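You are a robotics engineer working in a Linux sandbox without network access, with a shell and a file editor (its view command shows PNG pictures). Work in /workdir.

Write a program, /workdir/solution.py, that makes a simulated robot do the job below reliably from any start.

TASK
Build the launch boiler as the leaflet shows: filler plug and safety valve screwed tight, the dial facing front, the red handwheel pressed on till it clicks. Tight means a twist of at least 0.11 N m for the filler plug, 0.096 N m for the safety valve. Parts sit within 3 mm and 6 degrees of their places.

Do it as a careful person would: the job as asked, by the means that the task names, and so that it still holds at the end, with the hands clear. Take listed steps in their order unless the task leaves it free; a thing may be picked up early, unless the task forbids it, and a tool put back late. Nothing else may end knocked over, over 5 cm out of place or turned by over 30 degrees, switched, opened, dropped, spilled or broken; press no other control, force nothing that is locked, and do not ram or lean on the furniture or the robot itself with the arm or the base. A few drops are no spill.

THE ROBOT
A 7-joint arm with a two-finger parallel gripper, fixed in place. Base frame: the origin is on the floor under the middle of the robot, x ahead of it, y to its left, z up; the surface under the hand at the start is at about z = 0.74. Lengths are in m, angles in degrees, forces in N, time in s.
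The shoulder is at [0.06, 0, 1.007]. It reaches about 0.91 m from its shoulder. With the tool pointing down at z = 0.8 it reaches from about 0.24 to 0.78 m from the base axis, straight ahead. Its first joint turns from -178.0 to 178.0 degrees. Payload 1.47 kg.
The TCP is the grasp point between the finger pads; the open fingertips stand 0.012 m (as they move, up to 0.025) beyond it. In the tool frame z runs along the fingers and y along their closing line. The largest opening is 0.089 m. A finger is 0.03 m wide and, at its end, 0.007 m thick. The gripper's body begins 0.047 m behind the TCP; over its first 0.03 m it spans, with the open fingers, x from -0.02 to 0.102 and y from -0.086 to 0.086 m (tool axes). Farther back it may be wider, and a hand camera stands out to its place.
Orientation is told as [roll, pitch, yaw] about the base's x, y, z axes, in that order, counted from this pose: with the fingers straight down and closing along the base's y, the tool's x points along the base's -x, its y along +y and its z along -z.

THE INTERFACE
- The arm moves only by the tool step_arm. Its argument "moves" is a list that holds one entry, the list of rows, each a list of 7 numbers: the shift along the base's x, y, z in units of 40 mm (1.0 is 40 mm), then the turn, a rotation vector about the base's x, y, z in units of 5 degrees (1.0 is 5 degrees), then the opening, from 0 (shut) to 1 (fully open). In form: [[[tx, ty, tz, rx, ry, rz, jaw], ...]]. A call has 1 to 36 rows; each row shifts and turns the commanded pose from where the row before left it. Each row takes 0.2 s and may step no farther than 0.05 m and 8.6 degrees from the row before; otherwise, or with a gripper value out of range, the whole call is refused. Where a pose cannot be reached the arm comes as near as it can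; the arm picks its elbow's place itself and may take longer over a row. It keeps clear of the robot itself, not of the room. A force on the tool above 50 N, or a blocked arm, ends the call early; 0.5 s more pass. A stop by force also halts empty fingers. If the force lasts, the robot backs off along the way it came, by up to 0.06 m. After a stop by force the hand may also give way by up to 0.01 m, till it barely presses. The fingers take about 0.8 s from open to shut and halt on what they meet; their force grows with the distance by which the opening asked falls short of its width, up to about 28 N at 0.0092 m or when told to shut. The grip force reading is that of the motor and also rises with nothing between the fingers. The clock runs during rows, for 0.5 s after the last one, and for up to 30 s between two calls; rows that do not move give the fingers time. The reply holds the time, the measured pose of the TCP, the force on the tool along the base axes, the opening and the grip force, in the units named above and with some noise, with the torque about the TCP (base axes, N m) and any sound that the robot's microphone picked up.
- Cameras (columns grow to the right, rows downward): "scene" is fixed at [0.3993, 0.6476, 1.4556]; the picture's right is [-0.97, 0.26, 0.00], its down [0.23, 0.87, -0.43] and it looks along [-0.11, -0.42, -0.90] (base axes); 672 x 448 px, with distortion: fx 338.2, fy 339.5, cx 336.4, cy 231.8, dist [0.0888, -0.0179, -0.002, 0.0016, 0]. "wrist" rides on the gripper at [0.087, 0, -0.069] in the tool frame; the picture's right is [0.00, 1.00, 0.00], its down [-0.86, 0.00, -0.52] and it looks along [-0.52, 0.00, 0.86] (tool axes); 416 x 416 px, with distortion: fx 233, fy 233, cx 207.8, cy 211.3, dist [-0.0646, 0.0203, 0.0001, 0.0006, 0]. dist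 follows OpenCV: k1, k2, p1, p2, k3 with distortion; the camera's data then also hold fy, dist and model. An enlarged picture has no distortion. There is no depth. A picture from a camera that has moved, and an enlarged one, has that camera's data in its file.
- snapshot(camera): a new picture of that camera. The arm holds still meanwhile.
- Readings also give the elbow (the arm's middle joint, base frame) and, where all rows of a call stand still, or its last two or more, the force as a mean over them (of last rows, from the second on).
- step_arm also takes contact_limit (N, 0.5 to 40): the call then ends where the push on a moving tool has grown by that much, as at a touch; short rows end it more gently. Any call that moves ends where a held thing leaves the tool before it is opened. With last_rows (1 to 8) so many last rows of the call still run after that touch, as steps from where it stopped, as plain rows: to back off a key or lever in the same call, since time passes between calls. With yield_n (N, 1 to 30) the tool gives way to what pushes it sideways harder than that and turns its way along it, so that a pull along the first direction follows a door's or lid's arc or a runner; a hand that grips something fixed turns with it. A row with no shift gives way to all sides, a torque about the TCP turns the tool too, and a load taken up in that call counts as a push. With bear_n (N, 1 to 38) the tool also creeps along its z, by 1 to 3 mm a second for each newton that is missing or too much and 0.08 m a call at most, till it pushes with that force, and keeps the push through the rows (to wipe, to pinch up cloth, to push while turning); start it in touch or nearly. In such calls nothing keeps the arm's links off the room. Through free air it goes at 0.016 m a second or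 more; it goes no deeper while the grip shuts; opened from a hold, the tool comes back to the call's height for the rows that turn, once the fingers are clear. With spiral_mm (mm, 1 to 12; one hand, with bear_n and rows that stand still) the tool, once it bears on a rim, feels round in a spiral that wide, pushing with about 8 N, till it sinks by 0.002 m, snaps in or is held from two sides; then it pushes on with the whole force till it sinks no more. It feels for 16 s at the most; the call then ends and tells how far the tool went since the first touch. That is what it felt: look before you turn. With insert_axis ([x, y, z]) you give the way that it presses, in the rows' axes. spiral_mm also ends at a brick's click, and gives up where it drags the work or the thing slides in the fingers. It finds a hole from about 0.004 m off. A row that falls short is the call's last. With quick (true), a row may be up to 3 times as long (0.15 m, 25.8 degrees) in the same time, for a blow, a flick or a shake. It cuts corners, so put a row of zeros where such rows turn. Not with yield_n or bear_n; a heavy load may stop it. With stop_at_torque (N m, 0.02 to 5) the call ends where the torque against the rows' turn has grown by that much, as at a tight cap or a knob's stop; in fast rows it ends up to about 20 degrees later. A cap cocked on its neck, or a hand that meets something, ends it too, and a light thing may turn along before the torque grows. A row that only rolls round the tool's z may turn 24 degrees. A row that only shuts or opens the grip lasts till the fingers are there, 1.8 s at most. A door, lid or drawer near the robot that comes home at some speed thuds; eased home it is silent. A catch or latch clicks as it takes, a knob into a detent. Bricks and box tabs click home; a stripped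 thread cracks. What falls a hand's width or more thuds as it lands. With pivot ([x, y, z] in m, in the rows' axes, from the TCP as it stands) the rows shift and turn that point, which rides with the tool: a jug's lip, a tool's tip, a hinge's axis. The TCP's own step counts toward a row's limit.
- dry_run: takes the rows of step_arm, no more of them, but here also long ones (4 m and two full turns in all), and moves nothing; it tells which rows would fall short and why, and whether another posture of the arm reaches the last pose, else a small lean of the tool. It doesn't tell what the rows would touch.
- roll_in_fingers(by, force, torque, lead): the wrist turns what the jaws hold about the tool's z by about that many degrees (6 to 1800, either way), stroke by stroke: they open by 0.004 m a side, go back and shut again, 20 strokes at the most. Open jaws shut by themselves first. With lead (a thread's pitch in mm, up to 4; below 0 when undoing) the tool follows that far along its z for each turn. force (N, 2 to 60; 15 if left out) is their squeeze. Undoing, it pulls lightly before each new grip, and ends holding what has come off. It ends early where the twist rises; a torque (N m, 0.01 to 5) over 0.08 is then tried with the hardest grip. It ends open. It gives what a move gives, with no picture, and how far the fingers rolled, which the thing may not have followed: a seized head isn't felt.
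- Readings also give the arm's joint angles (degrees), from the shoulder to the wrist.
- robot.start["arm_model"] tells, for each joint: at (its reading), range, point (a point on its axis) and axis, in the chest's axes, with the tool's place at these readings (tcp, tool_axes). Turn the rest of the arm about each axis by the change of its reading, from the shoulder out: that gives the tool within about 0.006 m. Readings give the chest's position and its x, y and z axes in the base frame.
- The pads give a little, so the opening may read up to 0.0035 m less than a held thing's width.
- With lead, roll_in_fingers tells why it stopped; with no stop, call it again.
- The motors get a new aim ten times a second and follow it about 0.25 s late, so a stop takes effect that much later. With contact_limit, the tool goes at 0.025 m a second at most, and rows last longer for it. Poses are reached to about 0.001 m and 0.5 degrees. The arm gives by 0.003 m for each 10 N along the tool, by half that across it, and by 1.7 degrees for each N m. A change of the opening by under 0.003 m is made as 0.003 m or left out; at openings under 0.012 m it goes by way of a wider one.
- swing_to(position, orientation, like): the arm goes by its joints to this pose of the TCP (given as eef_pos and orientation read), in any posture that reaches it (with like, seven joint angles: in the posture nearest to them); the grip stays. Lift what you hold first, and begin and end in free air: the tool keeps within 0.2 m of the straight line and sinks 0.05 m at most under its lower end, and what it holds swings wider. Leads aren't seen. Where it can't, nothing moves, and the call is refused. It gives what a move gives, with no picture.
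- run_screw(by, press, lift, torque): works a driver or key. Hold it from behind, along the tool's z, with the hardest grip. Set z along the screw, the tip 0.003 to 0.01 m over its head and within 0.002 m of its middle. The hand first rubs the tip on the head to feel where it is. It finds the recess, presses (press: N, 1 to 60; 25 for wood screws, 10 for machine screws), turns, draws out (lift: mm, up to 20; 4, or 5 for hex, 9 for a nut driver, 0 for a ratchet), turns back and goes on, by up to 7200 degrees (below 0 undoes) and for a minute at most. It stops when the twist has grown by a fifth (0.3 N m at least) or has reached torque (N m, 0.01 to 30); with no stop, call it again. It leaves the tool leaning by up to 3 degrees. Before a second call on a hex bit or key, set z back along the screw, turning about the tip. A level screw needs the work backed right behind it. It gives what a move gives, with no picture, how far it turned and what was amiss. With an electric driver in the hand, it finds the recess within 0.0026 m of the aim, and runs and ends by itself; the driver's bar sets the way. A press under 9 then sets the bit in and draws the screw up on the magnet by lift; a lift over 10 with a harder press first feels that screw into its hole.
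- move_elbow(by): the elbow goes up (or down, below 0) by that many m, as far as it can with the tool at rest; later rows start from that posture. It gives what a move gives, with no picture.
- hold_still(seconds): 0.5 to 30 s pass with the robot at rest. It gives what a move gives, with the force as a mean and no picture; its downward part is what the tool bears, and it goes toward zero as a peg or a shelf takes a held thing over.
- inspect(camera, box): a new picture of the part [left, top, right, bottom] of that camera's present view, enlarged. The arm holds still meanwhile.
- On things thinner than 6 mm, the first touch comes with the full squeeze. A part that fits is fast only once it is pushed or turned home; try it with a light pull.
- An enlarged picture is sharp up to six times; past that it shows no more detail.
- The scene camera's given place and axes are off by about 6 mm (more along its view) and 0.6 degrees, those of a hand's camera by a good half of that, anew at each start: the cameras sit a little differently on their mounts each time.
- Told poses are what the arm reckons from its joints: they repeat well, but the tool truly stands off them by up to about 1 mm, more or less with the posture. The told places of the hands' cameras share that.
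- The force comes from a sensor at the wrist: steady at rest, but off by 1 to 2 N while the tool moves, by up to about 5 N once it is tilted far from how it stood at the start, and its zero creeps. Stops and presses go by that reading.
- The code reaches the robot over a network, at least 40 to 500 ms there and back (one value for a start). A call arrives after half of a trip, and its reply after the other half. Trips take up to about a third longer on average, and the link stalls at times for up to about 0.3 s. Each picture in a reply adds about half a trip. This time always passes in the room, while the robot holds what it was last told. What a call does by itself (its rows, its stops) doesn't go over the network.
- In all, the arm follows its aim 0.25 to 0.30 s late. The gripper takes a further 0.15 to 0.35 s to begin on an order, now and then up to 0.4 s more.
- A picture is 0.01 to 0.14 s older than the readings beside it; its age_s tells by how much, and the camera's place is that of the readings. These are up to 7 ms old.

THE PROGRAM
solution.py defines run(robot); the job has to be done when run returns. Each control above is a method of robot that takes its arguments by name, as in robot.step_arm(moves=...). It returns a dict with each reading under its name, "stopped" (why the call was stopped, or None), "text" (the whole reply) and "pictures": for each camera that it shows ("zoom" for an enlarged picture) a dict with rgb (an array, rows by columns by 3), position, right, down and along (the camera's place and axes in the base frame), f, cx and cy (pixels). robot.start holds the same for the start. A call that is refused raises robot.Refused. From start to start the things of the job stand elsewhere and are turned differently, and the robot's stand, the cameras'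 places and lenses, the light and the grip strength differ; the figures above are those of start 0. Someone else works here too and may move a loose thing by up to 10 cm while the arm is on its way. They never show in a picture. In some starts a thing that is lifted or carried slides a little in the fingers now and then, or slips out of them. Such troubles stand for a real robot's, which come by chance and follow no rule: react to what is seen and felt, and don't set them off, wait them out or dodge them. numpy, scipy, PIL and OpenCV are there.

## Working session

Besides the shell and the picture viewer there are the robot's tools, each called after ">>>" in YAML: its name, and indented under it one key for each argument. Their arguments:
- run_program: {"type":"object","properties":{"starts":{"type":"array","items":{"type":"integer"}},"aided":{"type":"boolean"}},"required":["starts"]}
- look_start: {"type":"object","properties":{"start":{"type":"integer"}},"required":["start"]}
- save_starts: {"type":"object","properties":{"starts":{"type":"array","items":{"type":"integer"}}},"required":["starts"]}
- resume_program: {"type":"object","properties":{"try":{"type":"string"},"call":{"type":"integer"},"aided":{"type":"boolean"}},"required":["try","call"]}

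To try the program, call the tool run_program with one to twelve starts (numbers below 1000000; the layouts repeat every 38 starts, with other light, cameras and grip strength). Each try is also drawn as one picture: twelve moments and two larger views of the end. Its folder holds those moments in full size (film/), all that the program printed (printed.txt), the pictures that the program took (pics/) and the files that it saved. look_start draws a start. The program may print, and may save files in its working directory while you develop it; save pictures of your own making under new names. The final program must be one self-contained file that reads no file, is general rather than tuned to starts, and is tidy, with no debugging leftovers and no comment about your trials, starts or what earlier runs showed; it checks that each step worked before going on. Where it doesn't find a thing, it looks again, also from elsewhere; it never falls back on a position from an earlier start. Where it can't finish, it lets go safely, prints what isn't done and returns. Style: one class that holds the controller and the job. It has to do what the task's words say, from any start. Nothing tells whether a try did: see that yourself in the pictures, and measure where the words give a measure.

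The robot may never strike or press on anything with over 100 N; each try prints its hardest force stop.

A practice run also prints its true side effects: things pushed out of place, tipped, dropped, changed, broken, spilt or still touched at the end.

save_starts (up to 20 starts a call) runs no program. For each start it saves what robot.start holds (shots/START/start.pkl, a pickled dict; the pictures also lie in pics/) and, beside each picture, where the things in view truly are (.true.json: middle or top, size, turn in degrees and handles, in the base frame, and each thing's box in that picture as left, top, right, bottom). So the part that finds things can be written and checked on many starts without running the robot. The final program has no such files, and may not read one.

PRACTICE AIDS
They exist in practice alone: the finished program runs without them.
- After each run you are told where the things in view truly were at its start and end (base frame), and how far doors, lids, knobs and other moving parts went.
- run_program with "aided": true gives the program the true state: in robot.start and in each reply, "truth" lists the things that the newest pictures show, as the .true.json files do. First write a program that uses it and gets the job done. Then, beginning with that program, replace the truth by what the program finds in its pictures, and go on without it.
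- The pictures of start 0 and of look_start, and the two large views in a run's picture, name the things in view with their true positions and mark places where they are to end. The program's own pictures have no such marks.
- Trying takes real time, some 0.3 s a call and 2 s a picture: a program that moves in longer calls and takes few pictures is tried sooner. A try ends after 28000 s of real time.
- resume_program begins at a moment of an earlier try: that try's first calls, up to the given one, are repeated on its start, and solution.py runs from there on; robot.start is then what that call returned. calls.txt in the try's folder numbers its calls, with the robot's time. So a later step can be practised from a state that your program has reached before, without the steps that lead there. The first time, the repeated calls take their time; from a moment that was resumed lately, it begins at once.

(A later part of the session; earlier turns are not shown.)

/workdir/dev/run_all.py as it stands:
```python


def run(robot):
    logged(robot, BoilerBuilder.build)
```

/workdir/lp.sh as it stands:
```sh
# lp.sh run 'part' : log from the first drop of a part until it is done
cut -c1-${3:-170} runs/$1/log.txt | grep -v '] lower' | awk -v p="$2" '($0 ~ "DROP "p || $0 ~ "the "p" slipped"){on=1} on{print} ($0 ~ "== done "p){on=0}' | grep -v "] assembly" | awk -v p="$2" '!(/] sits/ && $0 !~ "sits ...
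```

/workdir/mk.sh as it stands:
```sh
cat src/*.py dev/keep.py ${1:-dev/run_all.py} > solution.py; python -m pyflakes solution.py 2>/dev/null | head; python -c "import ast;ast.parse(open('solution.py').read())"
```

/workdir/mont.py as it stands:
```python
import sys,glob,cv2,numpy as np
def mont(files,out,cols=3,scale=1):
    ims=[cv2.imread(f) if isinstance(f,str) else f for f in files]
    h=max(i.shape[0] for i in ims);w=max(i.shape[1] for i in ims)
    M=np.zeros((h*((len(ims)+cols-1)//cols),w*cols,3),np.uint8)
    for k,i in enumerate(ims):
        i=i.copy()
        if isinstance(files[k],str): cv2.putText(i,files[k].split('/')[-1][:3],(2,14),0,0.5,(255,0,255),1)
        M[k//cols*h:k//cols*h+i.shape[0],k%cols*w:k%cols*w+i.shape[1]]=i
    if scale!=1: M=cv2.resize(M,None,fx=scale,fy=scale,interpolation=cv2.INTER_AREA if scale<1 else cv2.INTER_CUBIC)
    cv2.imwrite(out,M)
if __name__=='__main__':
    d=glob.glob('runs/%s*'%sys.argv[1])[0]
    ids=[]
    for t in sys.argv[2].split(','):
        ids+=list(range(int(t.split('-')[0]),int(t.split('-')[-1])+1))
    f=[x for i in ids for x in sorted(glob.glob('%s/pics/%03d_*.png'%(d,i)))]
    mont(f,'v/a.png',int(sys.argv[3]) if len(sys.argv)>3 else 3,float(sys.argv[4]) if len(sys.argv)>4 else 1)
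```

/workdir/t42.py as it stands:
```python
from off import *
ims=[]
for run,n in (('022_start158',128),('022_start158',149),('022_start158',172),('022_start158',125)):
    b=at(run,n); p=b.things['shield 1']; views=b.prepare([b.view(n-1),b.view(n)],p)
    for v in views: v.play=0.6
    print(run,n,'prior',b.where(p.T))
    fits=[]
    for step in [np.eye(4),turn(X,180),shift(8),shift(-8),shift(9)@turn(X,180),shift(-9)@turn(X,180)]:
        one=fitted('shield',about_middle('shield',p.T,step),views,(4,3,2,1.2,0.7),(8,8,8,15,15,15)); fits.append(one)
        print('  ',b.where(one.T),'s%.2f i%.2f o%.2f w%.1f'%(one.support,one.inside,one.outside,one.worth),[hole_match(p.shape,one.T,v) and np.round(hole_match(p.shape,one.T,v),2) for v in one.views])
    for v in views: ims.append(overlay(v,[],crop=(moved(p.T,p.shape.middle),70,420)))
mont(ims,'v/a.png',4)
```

```bash
cd /workdir && python t42.py 2>&1 | cut -c1-200 & cd /workdir; python t38.py 2>&1 | cut -c1-200; wait
```

```text
022_start158 128 prior (-72.4 -55.2 62.3 | 90.0 89.8 179.6)
   (-72.3 -55.2 62.0 | 90.0 89.8 179.6) s0.95 i0.97 o0.37 w107.0 [None, array([0.97, 0.37], dtype=float32)]
   (-72.1 -5.2 62.1 | 90.0 -90.4 179.6) s0.73 i0.28 o1.07 w-71.2 [None, array([0.28, 1.07], dtype=float32)]
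   (-73.2 -55.4 53.9 | 89.8 89.7 179.0) s0.64 i0.28 o0.30 w6.3 [None, array([0.28, 0.3 ], dtype=float32)]
   (-71.3 -55.4 69.7 | 89.9 89.9 179.6) s0.70 i0.30 o0.35 w4.4 [None, array([0.3 , 0.35], dtype=float32)]
   (-73.1 -5.4 52.1 | 90.2 -90.2 178.9) s0.61 i0.27 o0.36 w0.5 [None, array([0.27, 0.36], dtype=float32)]
   (-68.0 -5.1 68.5 | 90.4 -90.2 177.9) s0.49 i0.23 o0.37 w-1.8 [None, array([0.23, 0.37], dtype=float32)]
022_start158 149 prior (73.9 -53.2 61.5 | 89.8 89.9 0.8)
   (73.4 -53.5 53.7 | 90.3 89.7 -1.6) s0.57 i0.33 o0.53 w-6.6 [array([0.33, 0.53], dtype=float32), None]
   (74.1 -3.5 52.8 | 89.8 -90.3 -1.1) s0.68 i0.44 o0.55 w-1.8 [array([0.44, 0.55], dtype=float32), None]
   (73.9 -53.5 52.3 | 90.0 89.5 -0.7) s0.67 i0.43 o0.64 w-14.0 [array([0.43, 0.64], dtype=float32), None]
   (73.4 -53.0 67.8 | 90.2 89.7 -1.1) s0.71 i0.88 o0.56 w39.5 [array([0.88, 0.56], dtype=float32), None]
   (74.2 -3.5 52.6 | 89.8 -90.3 -1.0) s0.69 i0.46 o0.57 w-0.6 [array([0.46, 0.57], dtype=float32), None]
   (73.3 -2.9 68.0 | 89.5 -90.0 -2.0) s0.66 i0.43 o0.79 w-30.0 [array([0.43, 0.79], dtype=float32), None]
022_start158 172 prior (72.5 -3.8 61.1 | 89.7 -90.2 -1.6)
   (71.2 -5.1 62.1 | 89.8 -89.8 -0.7) s0.90 i0.89 o0.55 w61.1 [array([0.89, 0.55], dtype=float32), None]
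   (73.6 -55.2 52.3 | 90.3 90.2 -0.9) s0.68 i0.00 o0.00 w8.9 [None, None]
   (73.4 -5.2 52.0 | 89.7 -89.7 -0.9) s0.65 i0.00 o0.00 w8.3 [None, None]
   (71.1 -5.1 62.2 | 89.8 -89.8 -0.7) s0.90 i0.89 o0.55 w61.2 [array([0.89, 0.55], dtype=float32), None]
   (73.6 -55.2 52.3 | 90.3 90.3 -0.9) s0.67 i0.00 o0.00 w8.7 [None, None]
   (71.4 -55.0 62.5 | 90.2 90.4 -0.7) s0.76 i0.36 o1.00 w-58.2 [array([0.36, 1.  ], dtype=float32), None]
022_start158 125 prior (-74.1 -54.3 62.1 | 89.8 89.7 178.6)
   (-72.4 -55.1 62.2 | 89.9 89.9 179.5) s0.95 i0.95 o0.37 w111.1 [None, array([0.95, 0.37], dtype=float32)]
   (-72.2 -5.1 62.3 | 90.0 -90.3 179.5) s0.74 i0.26 o1.03 w-75.0 [None, array([0.26, 1.03], dtype=float32)]
   (-74.9 -55.2 53.0 | 89.9 89.9 179.6) s0.60 i0.27 o0.36 w1.1 [None, array([0.27, 0.36], dtype=float32)]
   (-71.3 -55.2 70.0 | 89.9 89.9 179.4) s0.66 i0.30 o0.31 w7.5 [None, array([0.3 , 0.31], dtype=float32)]
   (-74.6 -5.3 58.3 | 90.3 -90.1 178.2) s0.52 i0.26 o0.33 w1.4 [None, array([0.26, 0.33], dtype=float32)]
   (-70.9 -5.3 72.2 | 90.3 -90.1 178.6) s0.55 i0.19 o0.40 w-6.7 [None, array([0.19, 0.4 ], dtype=float32)]
found shield (-160.5 -56.8 1.9 | 90.5 29.1 119.1) s0.96 i0.98 o0.22
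020_start115 [90, 91, 92] 4s
found shield (94.7 -25.0 44.9 | 89.5 90.7 1.1) s0.81 i0.85 o0.30
020_start115 [119, 120, 121] 4s
found shield (79.4 20.8 46.4 | 90.3 -64.8 25.5) s0.89 i0.92 o0.28
020_start149 [95, 96, 97] 3s
first (-241.2 -49.6 -4.5 | 1.4 95.6 -0.2) 0.59 0.50 0.36
best (-242.5 -52.6 0.3 | 0.2 79.4 -0.0) 0.92 0.89 0.40 2s
first (73.7 -25.3 58.3 | 91.4 90.8 176.9) 0.40 0.28 0.42
best (93.5 -25.5 46.8 | 90.0 89.9 -0.1) 0.93 1.00 0.38 2s
first (84.1 -25.8 74.5 | 97.4 98.9 -178.8) 0.42 0.34 0.34
best (94.1 -26.0 47.0 | 90.0 91.2 -178.8) 0.94 1.00 0.38 3s
2040
```

```bash
cd /workdir && sh mk.sh dev/run_drop.py && rm -rf src_024 && cp -r src src_024
```

```text
(no output)
```

>>> run_program:
  starts: [155,157,158,162,163,164,165,166]

```text
start 155: the program ran to its end; ended at 2876 s after 1615 calls; force stops 0; side effects: none; picture: runs/024_start155/film.png
truly, at the start (base frame, m): spirit burner middle [0.053, 0.493, 0.764], turned -135.0 degrees; ceramic wick middle [0.051, 0.55, 0.76], turned -178.0 degrees; black boiler saddle middle [0.289, 0.607, 0.781], turned -45.0 degrees; pierced side shield middle [0.127, 0.566, 0.777], turned -45.0 degrees; ceramic wick middle [0.221, 0.681, 0.76], turned -88.0 degrees; black boiler saddle middle [0.247, 0.648, 0.781], turned -45.0 degrees; pierced side shield middle [0.164, 0.602, 0.777], turned -45.0 degrees; copper boiler barrel middle [0.3, 0.332, 0.793], turned -45.0 degrees; brass steam dome middle [0.607, 0.051, 0.755], turned 45.0 degrees; pressure dial middle [0.544, 0.238, 0.778], turned -170.0 degrees; black funnel middle [0.434, 0.264, 0.792], turned -164.0 degrees; copper funnel top middle [0.684, 0.376, 0.75], turned 144.0 degrees; oil separator middle [0.173, 0.724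, 0.783], turned -121.0 degrees; black separator top middle [0.403, 0.204, 0.765], turned 135.0 degrees; copper exhaust bend middle [0.465, 0.139, 0.777], turned -45.0 degrees; filler plug middle [0.523, 0.283, 0.765], turned -45.0 degrees
truly, at the end (base frame, m): spirit burner middle [0.372, 0.467, 0.776], turned -45.0 degrees; black boiler saddle middle [0.416, 0.423, 0.793], turned -45.0 degrees; pierced side shield middle [0.35, 0.445, 0.789], turned 135.0 degrees; black boiler saddle middle [0.328, 0.51, 0.793], turned -45.0 degrees; pierced side shield middle [0.394, 0.488, 0.789], turned -45.0 degrees; copper boiler barrel middle [0.382, 0.456, 0.835], turned -45.0 degrees; brass steam dome middle [0.406, 0.433, 0.879], turned -67.0 degrees; pressure dial middle [0.314, 0.524, 0.881], turned -45.0 degrees; black funnel middle [0.436, 0.403, 0.898], turned -22.0 degrees; copper funnel top middle [0.436, 0.402, 0.94], turned -136.0 degrees; oil separator middle [0.482, 0.356, 0.795], turned 92.0 degrees; black separator top middle [0.482, 0.356, 0.832], turned -24.0 degrees; copper exhaust bend middle [0.469, 0.369, 0.861], turned 134.0 degrees; filler plug middle [0.342, 0.496, 0.868], turned -67.0 degrees; safety valve middle [0.375, 0.463, 0.873], turned 18.0 degrees; red handwheel middle [0.406, 0.433, 0.896], turned -70.0 degrees
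the saddle 1 slipped out of the fingers; the saddle 2 slipped out of the fingers; stopped in row 9: the held thing left the tool; the commanded pose is now the measured one; the wheel has turned in the fingers; the separator top slipped out of the fingers; the funnel top slipped out of the fingers x2; stopped in row 10: the held thing left the tool; the commanded pose is now the measured one; the boiler is built 1615

start 157: the program ran to its end; ended at 3760 s after 2044 calls; force stops 0; side effects: none; picture: runs/024_start157/film.png
truly, at the start (base frame, m): spirit burner middle [0.063, 0.645, 0.76], turned -114.0 degrees; ceramic wick middle [0.313, 0.764, 0.748], turned 75.0 degrees; black boiler saddle middle [0.324, 0.642, 0.781], turned -45.0 degrees; pierced side shield middle [0.163, 0.601, 0.777], turned -45.0 degrees; ceramic wick middle [0.126, 0.542, 0.76], turned -134.0 degrees; black boiler saddle middle [0.283, 0.683, 0.781], turned -45.0 degrees; pierced side shield middle [0.199, 0.638, 0.777], turned -45.0 degrees; copper boiler barrel middle [0.335, 0.367, 0.793], turned -45.0 degrees; brass steam dome middle [0.564, 0.22, 0.773], turned 125.0 degrees; pressure dial middle [0.603, 0.274, 0.778], turned -45.0 degrees; black funnel middle [0.618, 0.362, 0.792], turned -90.0 degrees; copper funnel top middle [0.715, 0.415, 0.75], turned -5.0 degrees; oil separator middle [0.205, 0.75, 0.783], turned -74.0 degrees; black separator top middle [0.585, 0.491, 0.759], turned -124.0 degrees; copper exhaust bend middle [0.5, 0.175, 0.777], turned -45.0 degrees; filler plug middle [0.526, 0.299, 0.763], turned 120.0 degrees
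truly, at the end (base frame, m): spirit burner middle [0.407, 0.502, 0.776], turned 135.0 degrees; black boiler saddle middle [0.451, 0.458, 0.793], turned 135.0 degrees; pierced side shield middle [0.385, 0.48, 0.789], turned 135.0 degrees; black boiler saddle middle [0.363, 0.546, 0.793], turned -45.0 degrees; pierced side shield middle [0.429, 0.524, 0.789], turned 135.0 degrees; copper boiler barrel middle [0.416, 0.492, 0.835], turned -45.0 degrees; brass steam dome middle [0.439, 0.469, 0.879], turned -99.0 degrees; pressure dial middle [0.349, 0.56, 0.881], turned -45.0 degrees; black funnel middle [0.47, 0.439, 0.898], turned 70.0 degrees; copper funnel top middle [0.469, 0.439, 0.94], turned -144.0 degrees; oil separator middle [0.517, 0.392, 0.795], turned -53.0 degrees; black separator top middle [0.517, 0.392, 0.832], turned 150.0 degrees; copper exhaust bend middle [0.503, 0.406, 0.861], turned -45.0 degrees; filler plug middle [0.377, 0.532, 0.868], turned -114.0 degrees; safety valve middle [0.409, 0.499, 0.874], turned 25.0 degrees; red handwheel middle [0.439, 0.469, 0.896], turned 78.0 degrees
the saddle 1 slipped out of the fingers; the saddle 2 slipped out of the fingers; the shield 2 slipped out of the fingers x2; there is no grip for the shield 2 x2; the valve slipped out of the fingers; the separator slipped out of the fingers; the separator top slipped out of the fingers; the funnel slipped out of the fingers x3; stopped in row 12: the held thing left the tool; the commanded pose is now the measured one; the boiler is built 2044

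start 158: the program ran to its end; ended at 3835 s after 2317 calls; force stops 0; side effects: none; picture: runs/024_start158/film.png
truly, at the start (base frame, m): spirit burner middle [0.217, 0.38, 0.764], turned -151.0 degrees; ceramic wick middle [0.234, 0.326, 0.76], turned -92.0 degrees; black boiler saddle middle [0.324, 0.501, 0.781], turned -45.0 degrees; pierced side shield middle [0.163, 0.46, 0.777], turned -45.0 degrees; ceramic wick middle [0.126, 0.335, 0.746], turned -42.0 degrees; black boiler saddle middle [0.283, 0.542, 0.781], turned -45.0 degrees; pierced side shield middle [0.199, 0.496, 0.777], turned -45.0 degrees; copper boiler barrel middle [0.335, 0.226, 0.793], turned -45.0 degrees; brass steam dome middle [0.658, -0.036, 0.755], turned -130.0 degrees; pressure dial middle [0.603, 0.132, 0.778], turned -45.0 degrees; black funnel middle [0.671, 0.233, 0.792], turned 47.0 degrees; copper funnel top middle [0.614, 0.199, 0.762], turned 0.0 degrees; oil separator middle [0.206, 0.597, 0.783], turned -14.0 degrees; black separator top middle [0.556, 0.08, 0.765], turned -45.0 degrees; copper exhaust bend middle [0.5, 0.033, 0.777], turned -45.0 degrees; filler plug middle [0.559, 0.177, 0.765], turned -45.0 degrees
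truly, at the end (base frame, m): spirit burner middle [0.407, 0.36, 0.776], turned 135.0 degrees; black boiler saddle middle [0.451, 0.316, 0.793], turned -45.0 degrees; pierced side shield middle [0.385, 0.338, 0.789], turned -45.0 degrees; black boiler saddle middle [0.363, 0.404, 0.793], turned 135.0 degrees; copper boiler barrel middle [0.417, 0.35, 0.835], turned -45.0 degrees; brass steam dome middle [0.44, 0.327, 0.879], turned 25.0 degrees; pressure dial middle [0.349, 0.418, 0.881], turned -45.0 degrees; black funnel middle [0.471, 0.296, 0.898], turned -54.0 degrees; copper funnel top middle [0.47, 0.296, 0.94], turned 1.0 degrees; oil separator middle [0.518, 0.25, 0.795], turned -153.0 degrees; black separator top middle [0.517, 0.25, 0.832], turned 169.0 degrees; copper exhaust bend middle [0.503, 0.263, 0.861], turned 135.0 degrees; filler plug middle [0.377, 0.389, 0.868], turned 166.0 degrees; safety valve middle [0.41, 0.357, 0.873], turned 80.0 degrees; red handwheel middle [0.44, 0.327, 0.896], turned -50.0 degrees; grey boiler bedplate middle [0.437, 0.331, 0.763], turned -45.0 degrees
the wick 2 slipped out of the fingers; the saddle 2 slipped out of the fingers; the barrel slipped out of the fingers; the valve slipped out of the fingers; stopped in row 8: the held thing left the tool; the commanded pose is now the measured one; the dome slipped out of the fingers; the dial slipped out of the fingers; the wheel slipped out of the fingers; the separator top slipped out of the fingers; the bend does not sit in its place x2; the fingers missed the bend; the bend slipped out of the fingers x2; the arm did not get there: no clear way; the boiler is built 2317

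start 162: the program ran to its end; ended at 2607 s after 1484 calls; force stops 0; side effects: none; picture: runs/024_start162/film.png
truly, at the start (base frame, m): spirit burner middle [0.091, 0.377, 0.762], turned 101.0 degrees; ceramic wick middle [0.257, 0.209, 0.748], turned 175.0 degrees; black boiler saddle middle [0.359, 0.465, 0.781], turned -45.0 degrees; pierced side shield middle [0.198, 0.424, 0.777], turned -45.0 degrees; ceramic wick middle [0.256, 0.475, 0.76], turned 71.0 degrees; black boiler saddle middle [0.318, 0.506, 0.781], turned -45.0 degrees; pierced side shield middle [0.235, 0.461, 0.777], turned -45.0 degrees; copper boiler barrel middle [0.371, 0.191, 0.793], turned -45.0 degrees; brass steam dome middle [0.633, -0.036, 0.773], turned -177.0 degrees; pressure dial middle [0.639, 0.097, 0.778], turned -45.0 degrees; black funnel middle [0.535, 0.375, 0.792], turned 94.0 degrees; copper funnel top middle [0.361, 0.1, 0.751], turned 179.0 degrees; oil separator middle [0.251, 0.59, 0.783], turned 53.0 degrees; black separator top middle [0.457, 0.004, 0.759], turned 120.0 degrees; copper exhaust bend middle [0.535, -0.002, 0.777], turned -45.0 degrees; filler plug middle [0.561, 0.159, 0.763], turned 57.0 degrees
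truly, at the end (base frame, m): spirit burner middle [0.443, 0.326, 0.776], turned 135.0 degrees; black boiler saddle middle [0.487, 0.282, 0.793], turned -45.0 degrees; pierced side shield middle [0.421, 0.304, 0.789], turned -45.0 degrees; black boiler saddle middle [0.399, 0.369, 0.793], turned -45.0 degrees; copper boiler barrel middle [0.453, 0.315, 0.835], turned -44.0 degrees; brass steam dome middle [0.477, 0.292, 0.879], turned 159.0 degrees; pressure dial middle [0.385, 0.382, 0.881], turned -45.0 degrees; black funnel middle [0.507, 0.262, 0.898], turned 170.0 degrees; copper funnel top middle [0.508, 0.263, 0.94], turned 178.0 degrees; oil separator middle [0.553, 0.216, 0.795], turned -71.0 degrees; black separator top middle [0.553, 0.216, 0.832], turned 43.0 degrees; copper exhaust bend middle [0.54, 0.23, 0.861], turned -45.0 degrees; filler plug middle [0.413, 0.355, 0.868], turned -72.0 degrees; safety valve middle [0.446, 0.323, 0.873], turned 138.0 degrees; red handwheel middle [0.477, 0.292, 0.896], turned -13.0 degrees; grey boiler bedplate middle [0.473, 0.296, 0.763], turned -45.0 degrees
the wick 1 is no longer there x3; the shield 1 slipped out of the fingers; the shield 2 slipped out of the fingers; the dome slipped out of the fingers; the separator top slipped out of the fingers; the funnel slipped out of the fingers; the boiler is built 1484

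start 163: the program ran to its end; ended at 3192 s after 2308 calls; force stops 0; side effects: none; picture: runs/024_start163/film.png
truly, at the start (base frame, m): spirit burner middle [0.056, 0.501, 0.764], turned 12.0 degrees; ceramic wick middle [0.264, 0.49, 0.76], turned 40.0 degrees; black boiler saddle middle [0.324, 0.571, 0.781], turned -45.0 degrees; pierced side shield middle [0.163, 0.53, 0.777], turned -45.0 degrees; ceramic wick middle [0.187, 0.613, 0.76], turned -122.0 degrees; black boiler saddle middle [0.283, 0.612, 0.781], turned -45.0 degrees; pierced side shield middle [0.199, 0.567, 0.777], turned -45.0 degrees; copper boiler barrel middle [0.335, 0.297, 0.793], turned -45.0 degrees; brass steam dome middle [0.742, 0.189, 0.773], turned -100.0 degrees; pressure dial middle [0.603, 0.203, 0.778], turned -45.0 degrees; black funnel middle [0.69, 0.376, 0.753], turned -45.0 degrees; copper funnel top middle [0.591, 0.281, 0.762], turned 112.0 degrees; oil separator middle [0.223, 0.448, 0.783], turned 106.0 degrees; black separator top middle [0.448, 0.146, 0.765], turned -110.0 degrees; copper exhaust bend middle [0.5, 0.104, 0.777], turned -45.0 degrees; filler plug middle [0.559, 0.247, 0.765], turned -45.0 degrees
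truly, at the end (base frame, m): spirit burner middle [0.407, 0.432, 0.776], turned -45.0 degrees; black boiler saddle middle [0.451, 0.387, 0.793], turned -45.0 degrees; pierced side shield middle [0.385, 0.41, 0.789], turned -45.0 degrees; black boiler saddle middle [0.363, 0.475, 0.793], turned -45.0 degrees; pierced side shield middle [0.43, 0.454, 0.789], turned 135.0 degrees; copper boiler barrel middle [0.417, 0.421, 0.835], turned -45.0 degrees; brass steam dome middle [0.44, 0.398, 0.879], turned -59.0 degrees; pressure dial middle [0.349, 0.489, 0.881], turned -45.0 degrees; black funnel middle [0.69, 0.376, 0.753], turned -45.0 degrees; copper funnel top middle [0.591, 0.282, 0.762], turned 112.0 degrees; oil separator middle [0.223, 0.448, 0.783], turned 106.0 degrees; black separator top middle [0.448, 0.146, 0.765], turned -110.0 degrees; copper exhaust bend middle [0.5, 0.104, 0.777], turned -45.0 degrees; filler plug middle [0.377, 0.461, 0.868], turned 20.0 degrees; safety valve middle [0.41, 0.429, 0.874], turned -95.0 degrees; red handwheel middle [0.47, 0.366, 0.877], turned 48.0 degrees
the wick 2 slipped out of the fingers; the shield 1 slipped out of the fingers; stopped in row 24: the held thing left the tool; the commanded pose is now the measured one; the dome slipped out of the fingers; the dial slipped out of the fingers; the fingers missed the dial x3; the wheel slipped out of the fingers; the wheel was not found x12; the wheel could not be put in its place; not done: wheel, separator, separator top, bend, funnel, funnel top 2308

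start 164: the program ran to its end; ended at 3450 s after 1746 calls; force stops 0; side effects: none; picture: runs/024_start164/film.png
truly, at the start (base frame, m): spirit burner middle [0.169, 0.446, 0.764], turned 42.0 degrees; ceramic wick middle [0.202, 0.522, 0.76], turned 66.0 degrees; black boiler saddle middle [0.288, 0.607, 0.781], turned -45.0 degrees; pierced side shield middle [0.127, 0.566, 0.777], turned -45.0 degrees; ceramic wick middle [0.011, 0.528, 0.748], turned -61.0 degrees; black boiler saddle middle [0.247, 0.648, 0.781], turned -45.0 degrees; pierced side shield middle [0.164, 0.602, 0.777], turned -45.0 degrees; copper boiler barrel middle [0.3, 0.332, 0.793], turned -45.0 degrees; brass steam dome middle [0.689, 0.244, 0.773], turned 71.0 degrees; pressure dial middle [0.568, 0.238, 0.778], turned -45.0 degrees; black funnel middle [0.554, 0.519, 0.753], turned 153.0 degrees; copper funnel top middle [0.613, 0.34, 0.762], turned 128.0 degrees; oil separator middle [0.176, 0.651, 0.783], turned -105.0 degrees; black separator top middle [0.419, 0.202, 0.765], turned 63.0 degrees; copper exhaust bend middle [0.465, 0.139, 0.777], turned -45.0 degrees; filler plug middle [0.523, 0.283, 0.765], turned -45.0 degrees
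truly, at the end (base frame, m): spirit burner middle [0.373, 0.467, 0.776], turned -45.0 degrees; black boiler saddle middle [0.416, 0.423, 0.793], turned -45.0 degrees; pierced side shield middle [0.351, 0.445, 0.789], turned 135.0 degrees; ceramic wick middle [0.356, 0.483, 0.79], turned 31.0 degrees; black boiler saddle middle [0.329, 0.511, 0.793], turned -45.0 degrees; copper boiler barrel middle [0.382, 0.457, 0.835], turned -45.0 degrees; brass steam dome middle [0.405, 0.434, 0.879], turned -100.0 degrees; pressure dial middle [0.315, 0.526, 0.881], turned -45.0 degrees; black funnel middle [0.436, 0.403, 0.898], turned 178.0 degrees; copper funnel top middle [0.436, 0.403, 0.94], turned -128.0 degrees; oil separator middle [0.483, 0.357, 0.795], turned -100.0 degrees; black separator top middle [0.483, 0.357, 0.832], turned 167.0 degrees; copper exhaust bend middle [0.468, 0.37, 0.861], turned -44.0 degrees; filler plug middle [0.343, 0.497, 0.868], turned -104.0 degrees; safety valve middle [0.375, 0.464, 0.873], turned 113.0 degrees; red handwheel middle [0.405, 0.434, 0.896], turned -76.0 degrees
the burner is no longer there; the wick 2 slipped out of the fingers; the shield 1 slipped out of the fingers; the arm did not get there: no clear way x6; the valve did not come tight; the dial slipped out of the fingers; the separator slipped out of the fingers; the funnel slipped out of the fingers; the boiler is built 1746

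start 165: the program ran to its end; ended at 3886 s after 2236 calls; force stops 0; side effects: none; picture: runs/024_start165/film.png
truly, at the start (base frame, m): spirit burner middle [0.319, 0.265, 0.764], turned -4.0 degrees; ceramic wick middle [0.301, 0.15, 0.76], turned -35.0 degrees; black boiler saddle middle [0.533, 0.125, 0.781], turned -90.0 degrees; pierced side shield middle [0.39, 0.21, 0.777], turned -90.0 degrees; ceramic wick middle [0.348, 0.304, 0.748], turned 176.0 degrees; black boiler saddle middle [0.533, 0.183, 0.781], turned -90.0 degrees; pierced side shield middle [0.442, 0.21, 0.777], turned -90.0 degrees; copper boiler barrel middle [0.347, -0.077, 0.793], turned -90.0 degrees; brass steam dome middle [0.461, -0.496, 0.755], turned -168.0 degrees; pressure dial middle [0.47, -0.333, 0.778], turned -90.0 degrees; black funnel middle [0.398, -0.219, 0.792], turned 109.0 degrees; copper funnel top middle [0.274, -0.323, 0.752], turned -85.0 degrees; oil separator middle [0.378, 0.098, 0.783], turned -146.0 degrees; black separator top middle [0.586, -0.33, 0.765], turned 162.0 degrees; copper exhaust bend middle [0.327, -0.33, 0.777], turned -90.0 degrees; filler plug middle [0.47, -0.27, 0.765], turned -90.0 degrees
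truly, at the end (base frame, m): spirit burner middle [0.493, -0.034, 0.776], turned -90.0 degrees; black boiler saddle middle [0.494, -0.095, 0.793], turned 90.0 degrees; pierced side shield middle [0.462, -0.033, 0.789], turned -90.0 degrees; black boiler saddle middle [0.493, 0.029, 0.793], turned -90.0 degrees; pierced side shield middle [0.524, -0.033, 0.789], turned 90.0 degrees; copper boiler barrel middle [0.494, -0.048, 0.835], turned -90.0 degrees; brass steam dome middle [0.494, -0.081, 0.879], turned 45.0 degrees; pressure dial middle [0.493, 0.048, 0.881], turned -89.0 degrees; black funnel middle [0.398, -0.219, 0.792], turned 108.0 degrees; copper funnel top middle [0.274, -0.323, 0.752], turned -85.0 degrees; oil separator middle [0.493, -0.19, 0.795], turned 165.0 degrees; black separator top middle [0.5, -0.199, 0.839], turned 167.0 degrees; copper exhaust bend middle [0.327, -0.33, 0.777], turned -90.0 degrees; filler plug middle [0.493, 0.008, 0.868], turned 139.0 degrees; safety valve middle [0.494, -0.038, 0.874], turned -21.0 degrees; red handwheel middle [0.494, -0.081, 0.896], turned 65.0 degrees
the wick 2 slipped out of the fingers; the saddle 1 slipped out of the fingers; the dial slipped out of the fingers; the fingers met something on the way to the dial; the wheel slipped out of the fingers; stopped in row 6: the held thing left the tool; the commanded pose is now the measured one; the separator slipped out of the fingers; the separator top slipped out of the fingers; the separator top was not found x11; there is no grip for the separator top; the separator top could not be put in its place; not done: separator top, bend, funnel, funnel top 2236

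start 166: the program ran to its end; ended at 3343 s after 2004 calls; force stops 0; side effects: none; picture: runs/024_start166/film.png
truly, at the start (base frame, m): spirit burner middle [0.243, 0.633, 0.764], turned -139.0 degrees; ceramic wick middle [0.255, 0.547, 0.76], turned -35.0 degrees; black boiler saddle middle [0.359, 0.536, 0.781], turned -45.0 degrees; pierced side shield middle [0.198, 0.495, 0.777], turned -45.0 degrees; ceramic wick middle [0.325, 0.403, 0.76], turned 22.0 degrees; black boiler saddle middle [0.318, 0.577, 0.781], turned -45.0 degrees; pierced side shield middle [0.235, 0.532, 0.777], turned -45.0 degrees; copper boiler barrel middle [0.371, 0.261, 0.793], turned -45.0 degrees; brass steam dome middle [0.803, 0.209, 0.761], turned -126.0 degrees; pressure dial middle [0.639, 0.168, 0.778], turned -45.0 degrees; black funnel middle [0.651, 0.325, 0.792], turned -83.0 degrees; copper funnel top middle [0.655, 0.217, 0.762], turned 116.0 degrees; oil separator middle [0.131, 0.631, 0.758], turned 41.0 degrees; black separator top middle [0.462, 0.107, 0.765], turned -30.0 degrees; copper exhaust bend middle [0.535, 0.069, 0.777], turned -45.0 degrees; filler plug middle [0.595, 0.25, 0.763], turned -3.0 degrees
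truly, at the end (base frame, m): spirit burner middle [0.443, 0.396, 0.776], turned 135.0 degrees; black boiler saddle middle [0.487, 0.352, 0.793], turned 135.0 degrees; pierced side shield middle [0.421, 0.374, 0.789], turned 135.0 degrees; black boiler saddle middle [0.399, 0.44, 0.793], turned -45.0 degrees; pierced side shield middle [0.465, 0.418, 0.789], turned 135.0 degrees; copper boiler barrel middle [0.453, 0.386, 0.835], turned -44.0 degrees; brass steam dome middle [0.477, 0.363, 0.879], turned -37.0 degrees; pressure dial middle [0.384, 0.453, 0.881], turned -44.0 degrees; black funnel middle [0.507, 0.333, 0.898], turned 67.0 degrees; copper funnel top middle [0.508, 0.333, 0.94], turned -179.0 degrees; oil separator middle [0.553, 0.285, 0.795], turned -7.0 degrees; black separator top middle [0.553, 0.285, 0.832], turned 74.0 degrees; copper exhaust bend middle [0.54, 0.299, 0.861], turned 132.0 degrees; filler plug middle [0.413, 0.425, 0.868], turned 155.0 degrees; safety valve middle [0.446, 0.393, 0.874], turned 84.0 degrees; red handwheel middle [0.477, 0.363, 0.896], turned 34.0 degrees
the burner slipped out of the fingers; the saddle 1 slipped out of the fingers; the barrel slipped out of the fingers; stopped in row 6: the held thing left the tool; the commanded pose is now the measured one x2; the plug slipped out of the fingers x2; the dial slipped out of the fingers; the wheel slipped out of the fingers; the wheel is no longer there; the arm did not get there: no clear way; the funnel top slipped out of the fingers x2; the boiler is built 2004
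```

```bash
cd /workdir; sh lp.sh 024_start163 wheel | head -30; echo; sh lp.sh 024_start165 'separator top' | head -50; grep -h '== done funnel top' runs/024_*/log.txt
```

```text
[1405 2400s p282] DROP wheel (89.7 -2.0 138.1 | 1.0 51.2 178.6)
the wheel slipped out of the fingers
[1425 2422s p295] off by [ 0.86  2.21  0.03 -0.    0.01  0.  ]
the wheel was not found
[1573 2522s p333] found wheel (60.4 -47.1 10.6 | 102.1 -88.9 -11.0) s0.66 i0.46 o0.23
[1582 2553s p336] located wheel (56.4 -49.9 51.0 | 89.5 43.6 -131.6) s0.59 i0.01 o0.01 moved 41.6
the wheel was not found
the wheel was not found
the wheel was not found
the wheel was not found
[1837 2763s p392] off by [ 0.07 -1.25  1.19  0.01 -0.   -0.  ]
[1855 2770s p396] found wheel (60.3 -47.2 10.8 | 102.1 -88.9 -11.0) s0.68 i0.46 o0.23
[1858 2786s p396] off by [-1.51  0.1   1.08 -0.    0.   -0.  ]
[1866 2803s p399] located wheel (56.2 -49.5 41.9 | 88.9 44.5 44.8) s0.57 i0.01 o0.01 moved 32.5
the wheel was not found
[1941 2861s p415] off by [-1.26  0.15  0.82  0.   -0.    0.  ]
[1958 2889s p419] off by [-0.49  0.2  -1.7  -0.   -0.   -0.01]
the wheel was not found
the wheel was not found
the wheel was not found
the wheel was not found
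[2195 3068s p471] found wheel (63.8 56.6 26.2 | 94.1 90.2 -4.7) s0.61 i0.45 o0.23
[2204 3093s p474] located wheel (60.3 62.5 43.1 | 85.7 -89.6 -4.8) s0.59 i0.01 o0.01 moved 18.1
the wheel was not found
the wheel was not found
the wheel could not be put in its place
not done: wheel, separator, separator top, bend, funnel, funnel top

[1312 2680s p273] DROP separator top (165.0 4.9 138.5 | 0.4 98.2 -114.2)
the separator top slipped out of the fingers
[1359 2767s p299] off by [-0.72  1.52  0.35 -0.    0.    0.  ]
the separator top was not found
[1482 2884s p325] found separator top (-13.7 40.3 9.5 | 85.2 -90.0 89.7) s0.65 i0.65 o0.41
[1485 2905s p325] off by [ 0.74 -0.17 -1.45 -0.   -0.    0.01]
[1493 2923s p328] located separator top (-13.5 14.6 10.4 | 90.3 90.8 92.0) s0.71 i0.36 o0.40 moved 0.4
[1514 2950s p332] off by [-0.19  1.31  0.8  -0.   -0.   -0.  ]
the separator top was not found
the separator top was not found
[1634 3104s p360] off by [ 0.49  1.23  0.95 -0.    0.   -0.  ]
the separator top was not found
the separator top was not found
[1757 3225s p388] found separator top (-17.7 40.0 6.1 | 85.3 -90.7 89.5) s0.66 i0.63 o0.38
[1765 3259s p390] off by [-0.51  0.55 -1.47 -0.   -0.   -0.  ]
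[1768 3261s p391] located separator top (-18.2 14.5 6.9 | 93.1 89.5 89.6) s0.47 i0.41 o0.39 moved 1.1
there is no grip for the separator top
[1777 3293s p394] located separator top (-17.2 38.4 5.7 | 95.4 -89.7 -90.0) s1.00 i0.11 o0.14 moved 2.8
[1786 3305s p395] off by [-0.46  0.49  1.59 -0.    0.    0.  ]
the separator top was not found
[1905 3440s p421] found separator top (200.8 -19.3 14.5 | 64.2 179.5 91.0) s0.43 i0.50 o0.36
[1909 3466s p422] gone separator top s0.12 i0.12 o0.19
the separator top was not found
the separator top was not found
[2071 3659s p458] found separator top (-26.4 41.0 19.4 | 84.7 -89.7 89.4) s0.61 i0.47 o0.28
[2080 3689s p461] located separator top (-26.0 40.1 22.3 | 82.9 -89.4 89.6) s0.70 i0.20 o0.11 moved 3.5
the separator top was not found
the separator top was not found
the separator top was not found
the separator top could not be put in its place
not done: separator top, bend, funnel, funnel top
[1572 2840s p348] == done funnel top cpu 216 rss 326
[2001 3720s p468] == done funnel top cpu 354 rss 307
[2273 3805s p500] == done funnel top cpu 357 rss 327
[1442 2568s p314] == done funnel top cpu 211 rss 323
[1704 3408s p348] == done funnel top cpu 255 rss 306
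[1963 3315s p430] == done funnel top cpu 304 rss 329
```

View /workdir/runs/024_start163/film.png

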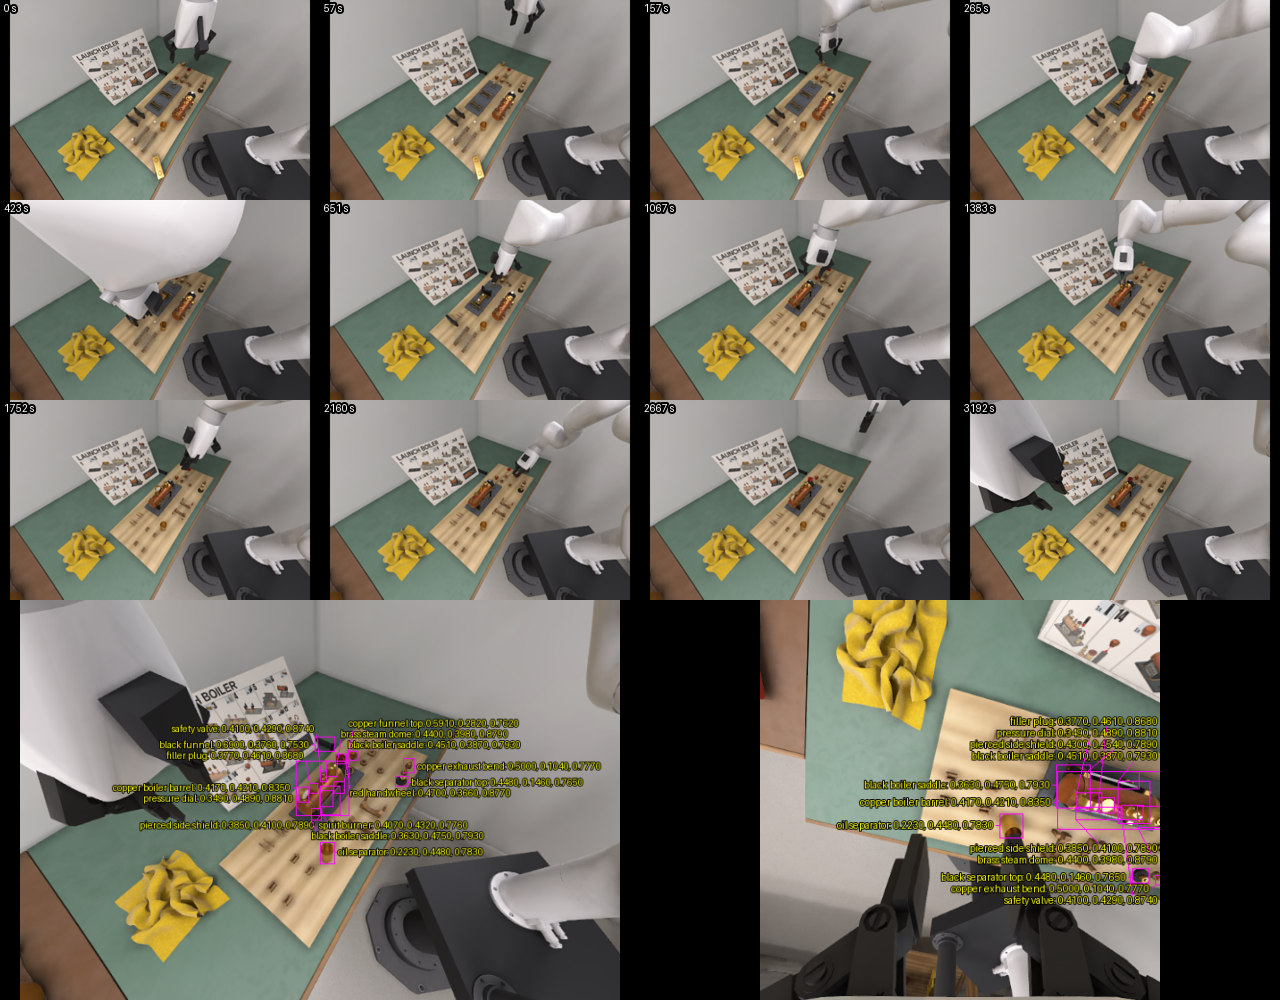

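```bash
cd /workdir && cat slips.py; cat dv.py; ls runs | tr '\n' ' '
```

```text
import glob,re,os
for d in sorted(glob.glob('runs/0*_start*')):
    f=d+'/log.txt' if os.path.exists(d+'/log.txt') else d+'/printed.txt'
    if not os.path.exists(f): continue
    L=open(f).read().split('\n'); n=sum('] grip w' in l for l in L)
    out=[]
    for i,l in enumerate(L):
        if 'slipped out' in l and l[0]!='[':
            g=[x for x in L[:i] if '] grip w' in x][-1:]; h=[x for x in L[:i] if '] hover' in x][-1:]; s=[x for x in L[max(0,i-3):i] if 'stopped:' in x]
            fo=[x for x in L[i:i+90] if '] found' in x][:1]
            out.append('   %s | %s | %s | %s | %s'%(l[4:-27],g and g[0][:24],h and h[0].split('hover')[1][:24],s and s[0][:48],fo and fo[0].split('found')[1][:60]))
    if n>3: print(d,n,'picks',*out,sep='\n' if out else ' ') if out else print(d,n,'picks')
import glob,pickle,json,sys,time
for _f in sorted(glob.glob('/workdir/src/[1-4]*.py')): exec(compile(open(_f).read(),_f,'exec'))
from mont import mont
np.set_printoptions(precision=2,suppress=True,linewidth=170)
def overlay(view,items,scale=1,crop=None,col=(0,255,0)):
    im=view.rgb[...,::-1].clip(0,255).astype(np.uint8); o=np.zeros(2)
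    if crop is not None:
        c=project(view,crop[0]); h=crop[1]*view.f/np.linalg.norm(crop[0]-view.T[:3,3]); scale=crop[2]/(2*h); o=c-h
        im=cv2.warpAffine(im,np.array([[scale,0,-o[0]*scale],[0,scale,-o[1]*scale]]),(crop[2],crop[2]),flags=cv2.INTER_CUBIC)
    else: im=cv2.warpAffine(im,np.array([[scale,0,0],[0,scale,0.]]),(int(im.shape[1]*scale),int(im.shape[0]*scale)),flags=cv2.INTER_CUBIC)
    for shape,T in items:
        p,t=edges_in_view(shape,T,view)
        for u in (project(view,moved(T,p))-o)*scale: cv2.circle(im,(int(u[0]*8),int(u[1]*8)),7,col,-1,cv2.LINE_AA,3)
    return im
def ortho(view,T,xr,yr,res,grid=5):
    "picture of plane z=0 of frame T with a mm grid"
    xs=np.arange(xr[0],xr[1],1/res); ys=np.arange(yr[1],yr[0],-1/res)
    P=np.stack([*np.meshgrid(xs,ys),np.zeros((len(ys),len(xs)))],-1)
    u=project(view,moved(T,P)).astype(np.float32)
    im=cv2.remap(view.rgb,u[...,0],u[...,1],cv2.INTER_CUBIC)[...,::-1].clip(0,255).astype(np.uint8).copy()
    for x in range(int(np.ceil(xr[0]/grid))*grid,int(xr[1]),grid):
        c=int(round((x-xr[0])*res))
        if x%(2*grid)==0: cv2.putText(im,str(x),(c-8,10),0,0.33,(255,255,0),1)
        for y in range(int(np.ceil(yr[0]/grid))*grid,int(yr[1]),grid):
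            r=int(round((yr[1]-y)*res)); im[max(r-1,0):r+1,max(c-1,0):c+1]=(255,255,0) if (x%(2*grid)==0 and y%(2*grid)==0) else (255,0,255)
            if y%(2*grid)==0 and c<grid*res+1: cv2.putText(im,str(y),(0,r+3),0,0.33,(255,255,0),1)
    return im
def show(T): return np.r_[T[:3,3],Rotation.from_matrix(T[:3,:3]).as_euler('xyz',degrees=True)]
def all_edges(shape,eye):
    global hidden
    h=hidden; hidden=lambda s,e,p,slack=0: np.zeros(len(p),bool)
    try: r=visible_edges(shape,eye,10**6)
    finally: hidden=h
    return r
def fitdims(build,par,inst,reaches=(2,1.5,1,0.7,0.5,0.4,0.4),sig=1.5):
    "inst: [T,views,give]"
    keys=list(par); x0=np.array([par[k] for k in keys],float); x=x0.copy(); n=len(keys)
    mk=lambda x: build(SimpleNamespace(**dict(zip(keys,x))))
    for reach in reaches:
        sh=mk(x); per=[mk(x+0.003*np.eye(n)[i]) for i in range(n)]
        H=np.zeros((n+6*len(inst),)*2); g=np.zeros(len(H)); H[:n,:n]=np.eye(n)/sig**2; g[:n]=(x0-x)/sig**2
        for k,it in enumerate(inst):
            it[0]=fit(sh,it[0],it[1],(reach,),it[2]); T=it[0]
            cols=np.r_[0:n,n+6*k:n+6*k+6]; H[cols[n:],cols[n:]]+=1/np.r_[it[2][:3],np.radians(it[2][3:])]**2
            for v in it[1]:
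                eye=moved(inverse(T),v.T[:3,3]); p,t=all_edges(sh,eye)
                ok=~hidden(sh,eye,p)&in_sight(v,moved(T,p))&(np.linalg.norm(np.cross(t,unit(p-eye)),axis=1)>0.25)
                if ok.sum()<6: continue
                m=match_edges(v,T,p[ok],t[ok],reach); J=np.zeros((ok.sum(),n))
                for i in range(n):
                    q=all_edges(per[i],eye)[0]; e=0.003
                    if len(q)!=len(p): q=all_edges(mk(x-0.003*np.eye(n)[i]),eye)[0]; e=-0.003
                    if len(q)==len(p): J[:,i]=((q-p)[ok]/e*m.by_thing[:,:3]).sum(1)
                J=np.c_[J,m.by_thing]; w=robust(m,reach)/(0.4+m.pixel_size)**2
                H[np.ix_(cols,cols)]+=(J.T*w)@J; g[cols]+=(J.T*w)@m.gaps
        d=np.linalg.solve(H,g); x+=d[:n]
        for k,it in enumerate(inst): it[0]=nudged(it[0],d[n+6*k:n+6*k+6])
    sd=np.sqrt(np.diag(np.linalg.inv(H)))[:n]
    print(' '.join('%s=%.1f%s'%(k,v,'?' if s>0.4 else '') for k,v,s in zip(keys,x,sd)),'| sup',[round(float(edge_support(mk(x),it[0],it[1])[0]),2) for it in inst])
    return mk(x)
def multistart(shape,c,views,tilt,n=24,give=(8,8,8,20,20,20)):
    best=[]
    for a in np.arange(n)*360/n:
        T=pose(c)@turn(Z,a)@turn(Y,tilt)@pose(-shape.middle)
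        T=fit(shape,T,views,(5,4,3,2,1.2,0.7),give); best.append((edge_support(shape,T,views)[0],a,T))
    return max(best,key=lambda b:b[0])[2]
def stream(run):
    f=open(glob.glob('/workdir/runs/%s/log.pkl'%run)[0],'rb'); out=[]
    while 1:
        try: out.append(pickle.load(f))
        except EOFError: return out
def as_view(k,lens=None):
    p=dict(k['picture'])
    if p['rgb'].ndim<3: p['rgb']=cv2.imdecode(p['rgb'],1)
    v=make_view(p,k['lens'] if lens is None else lens); v.rgb=p['rgb'].clip(0,255).astype(np.uint8); v.tool=k['tool']; v.width=k['width']; v.tag=k['tag']; v.k=k
    v.blockers=[(hand_model(round(v.width,1)),v.tool)]; return v
def load(run,lens=None,tags=None):
    S=stream(run); d=S[-1]
    kept=d.pop('kept') if 'kept' in d else [k for k in S if 'picture' in k]
    return d,[as_view(k,d['lens'] if lens is None else lens) for k in kept if tags is None or k['tag'].startswith(tags)]
KIND={'ceramic wick':'wick','spirit burner':'burner','brass steam dome':'dome','pressure dial':'dial','black funnel':'funnel','copper funnel top':'funnel top','oil separator':'separator','black separator top':'separator top','filler plug':'plug','black boiler saddle':'saddle','pierced side shield':'shield','copper boiler barrel':'barrel','copper exhaust bend':'bend'}
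def truth(s):
    from tab import T
    return [(KIND[x['name']],np.array(x['centre'])*1000,x['tilt'],x['yaw']) for x in T[s%38]]
def survey(s,steady=True):
    d,vs=load('*_start%d'%s if s not in (0,2,3,4,5,7,10,17,20,27,32,35) else '013_start%d'%s,tags='sweep'); B=d['things']['board']; wide=vs[1::2]; vs=vs[::2]
    wood=wood_tone(vs,B)
    for v in vs+wide: v.paints=paint_maps(v,wood)
    if steady:
        for v in vs: fit_lens([[SHAPES['board'],B,[v],(1e-3,)*6],[SHAPES['bedplate'],d['things']['bedplate'],[v],(1e-3,)*6]],[v],d['lens'],(4,2.5,1.5,1),(0.7,0.15))
    return d,B,vs,wide
002_start1 004_start4 005_start19 006_start23 007_start23 008_start4 009_start31 009_start32 009_start4 010_start33 010_start39 011_start31 011_start5 012_start2 012_start31 012_start5 012_start7 013_start0 013_start10 013_start17 013_start2 013_start20 013_start27 013_start3 013_start32 013_start35 013_start4 013_start5 013_start7 014_start1 014_start13 014_start27 014_start35 014_start6 014_start9 015_start19 015_start23 016_start23 017_start23 018_start0 018_start2 018_start20 018_start23 018_start25 018_start33 018_start4 018_start5 019_start107 019_start111 019_start76 019_start77 019_start80 019_start81 019_start93 019_start95 020_start115 020_start116 020_start117 020_start118 020_start119 020_start121 020_start131 020_start133 020_start134 020_start145 020_start146 020_start149 021_start146 022_start152 022_start153 022_start154 022_start155 022_start156 022_start157 022_start158 022_start159 022_start160 022_start161 023_start158 024_start155 024_start157 024_start158 024_start162 024_start163 024_start164 024_start165 024_start166 
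```

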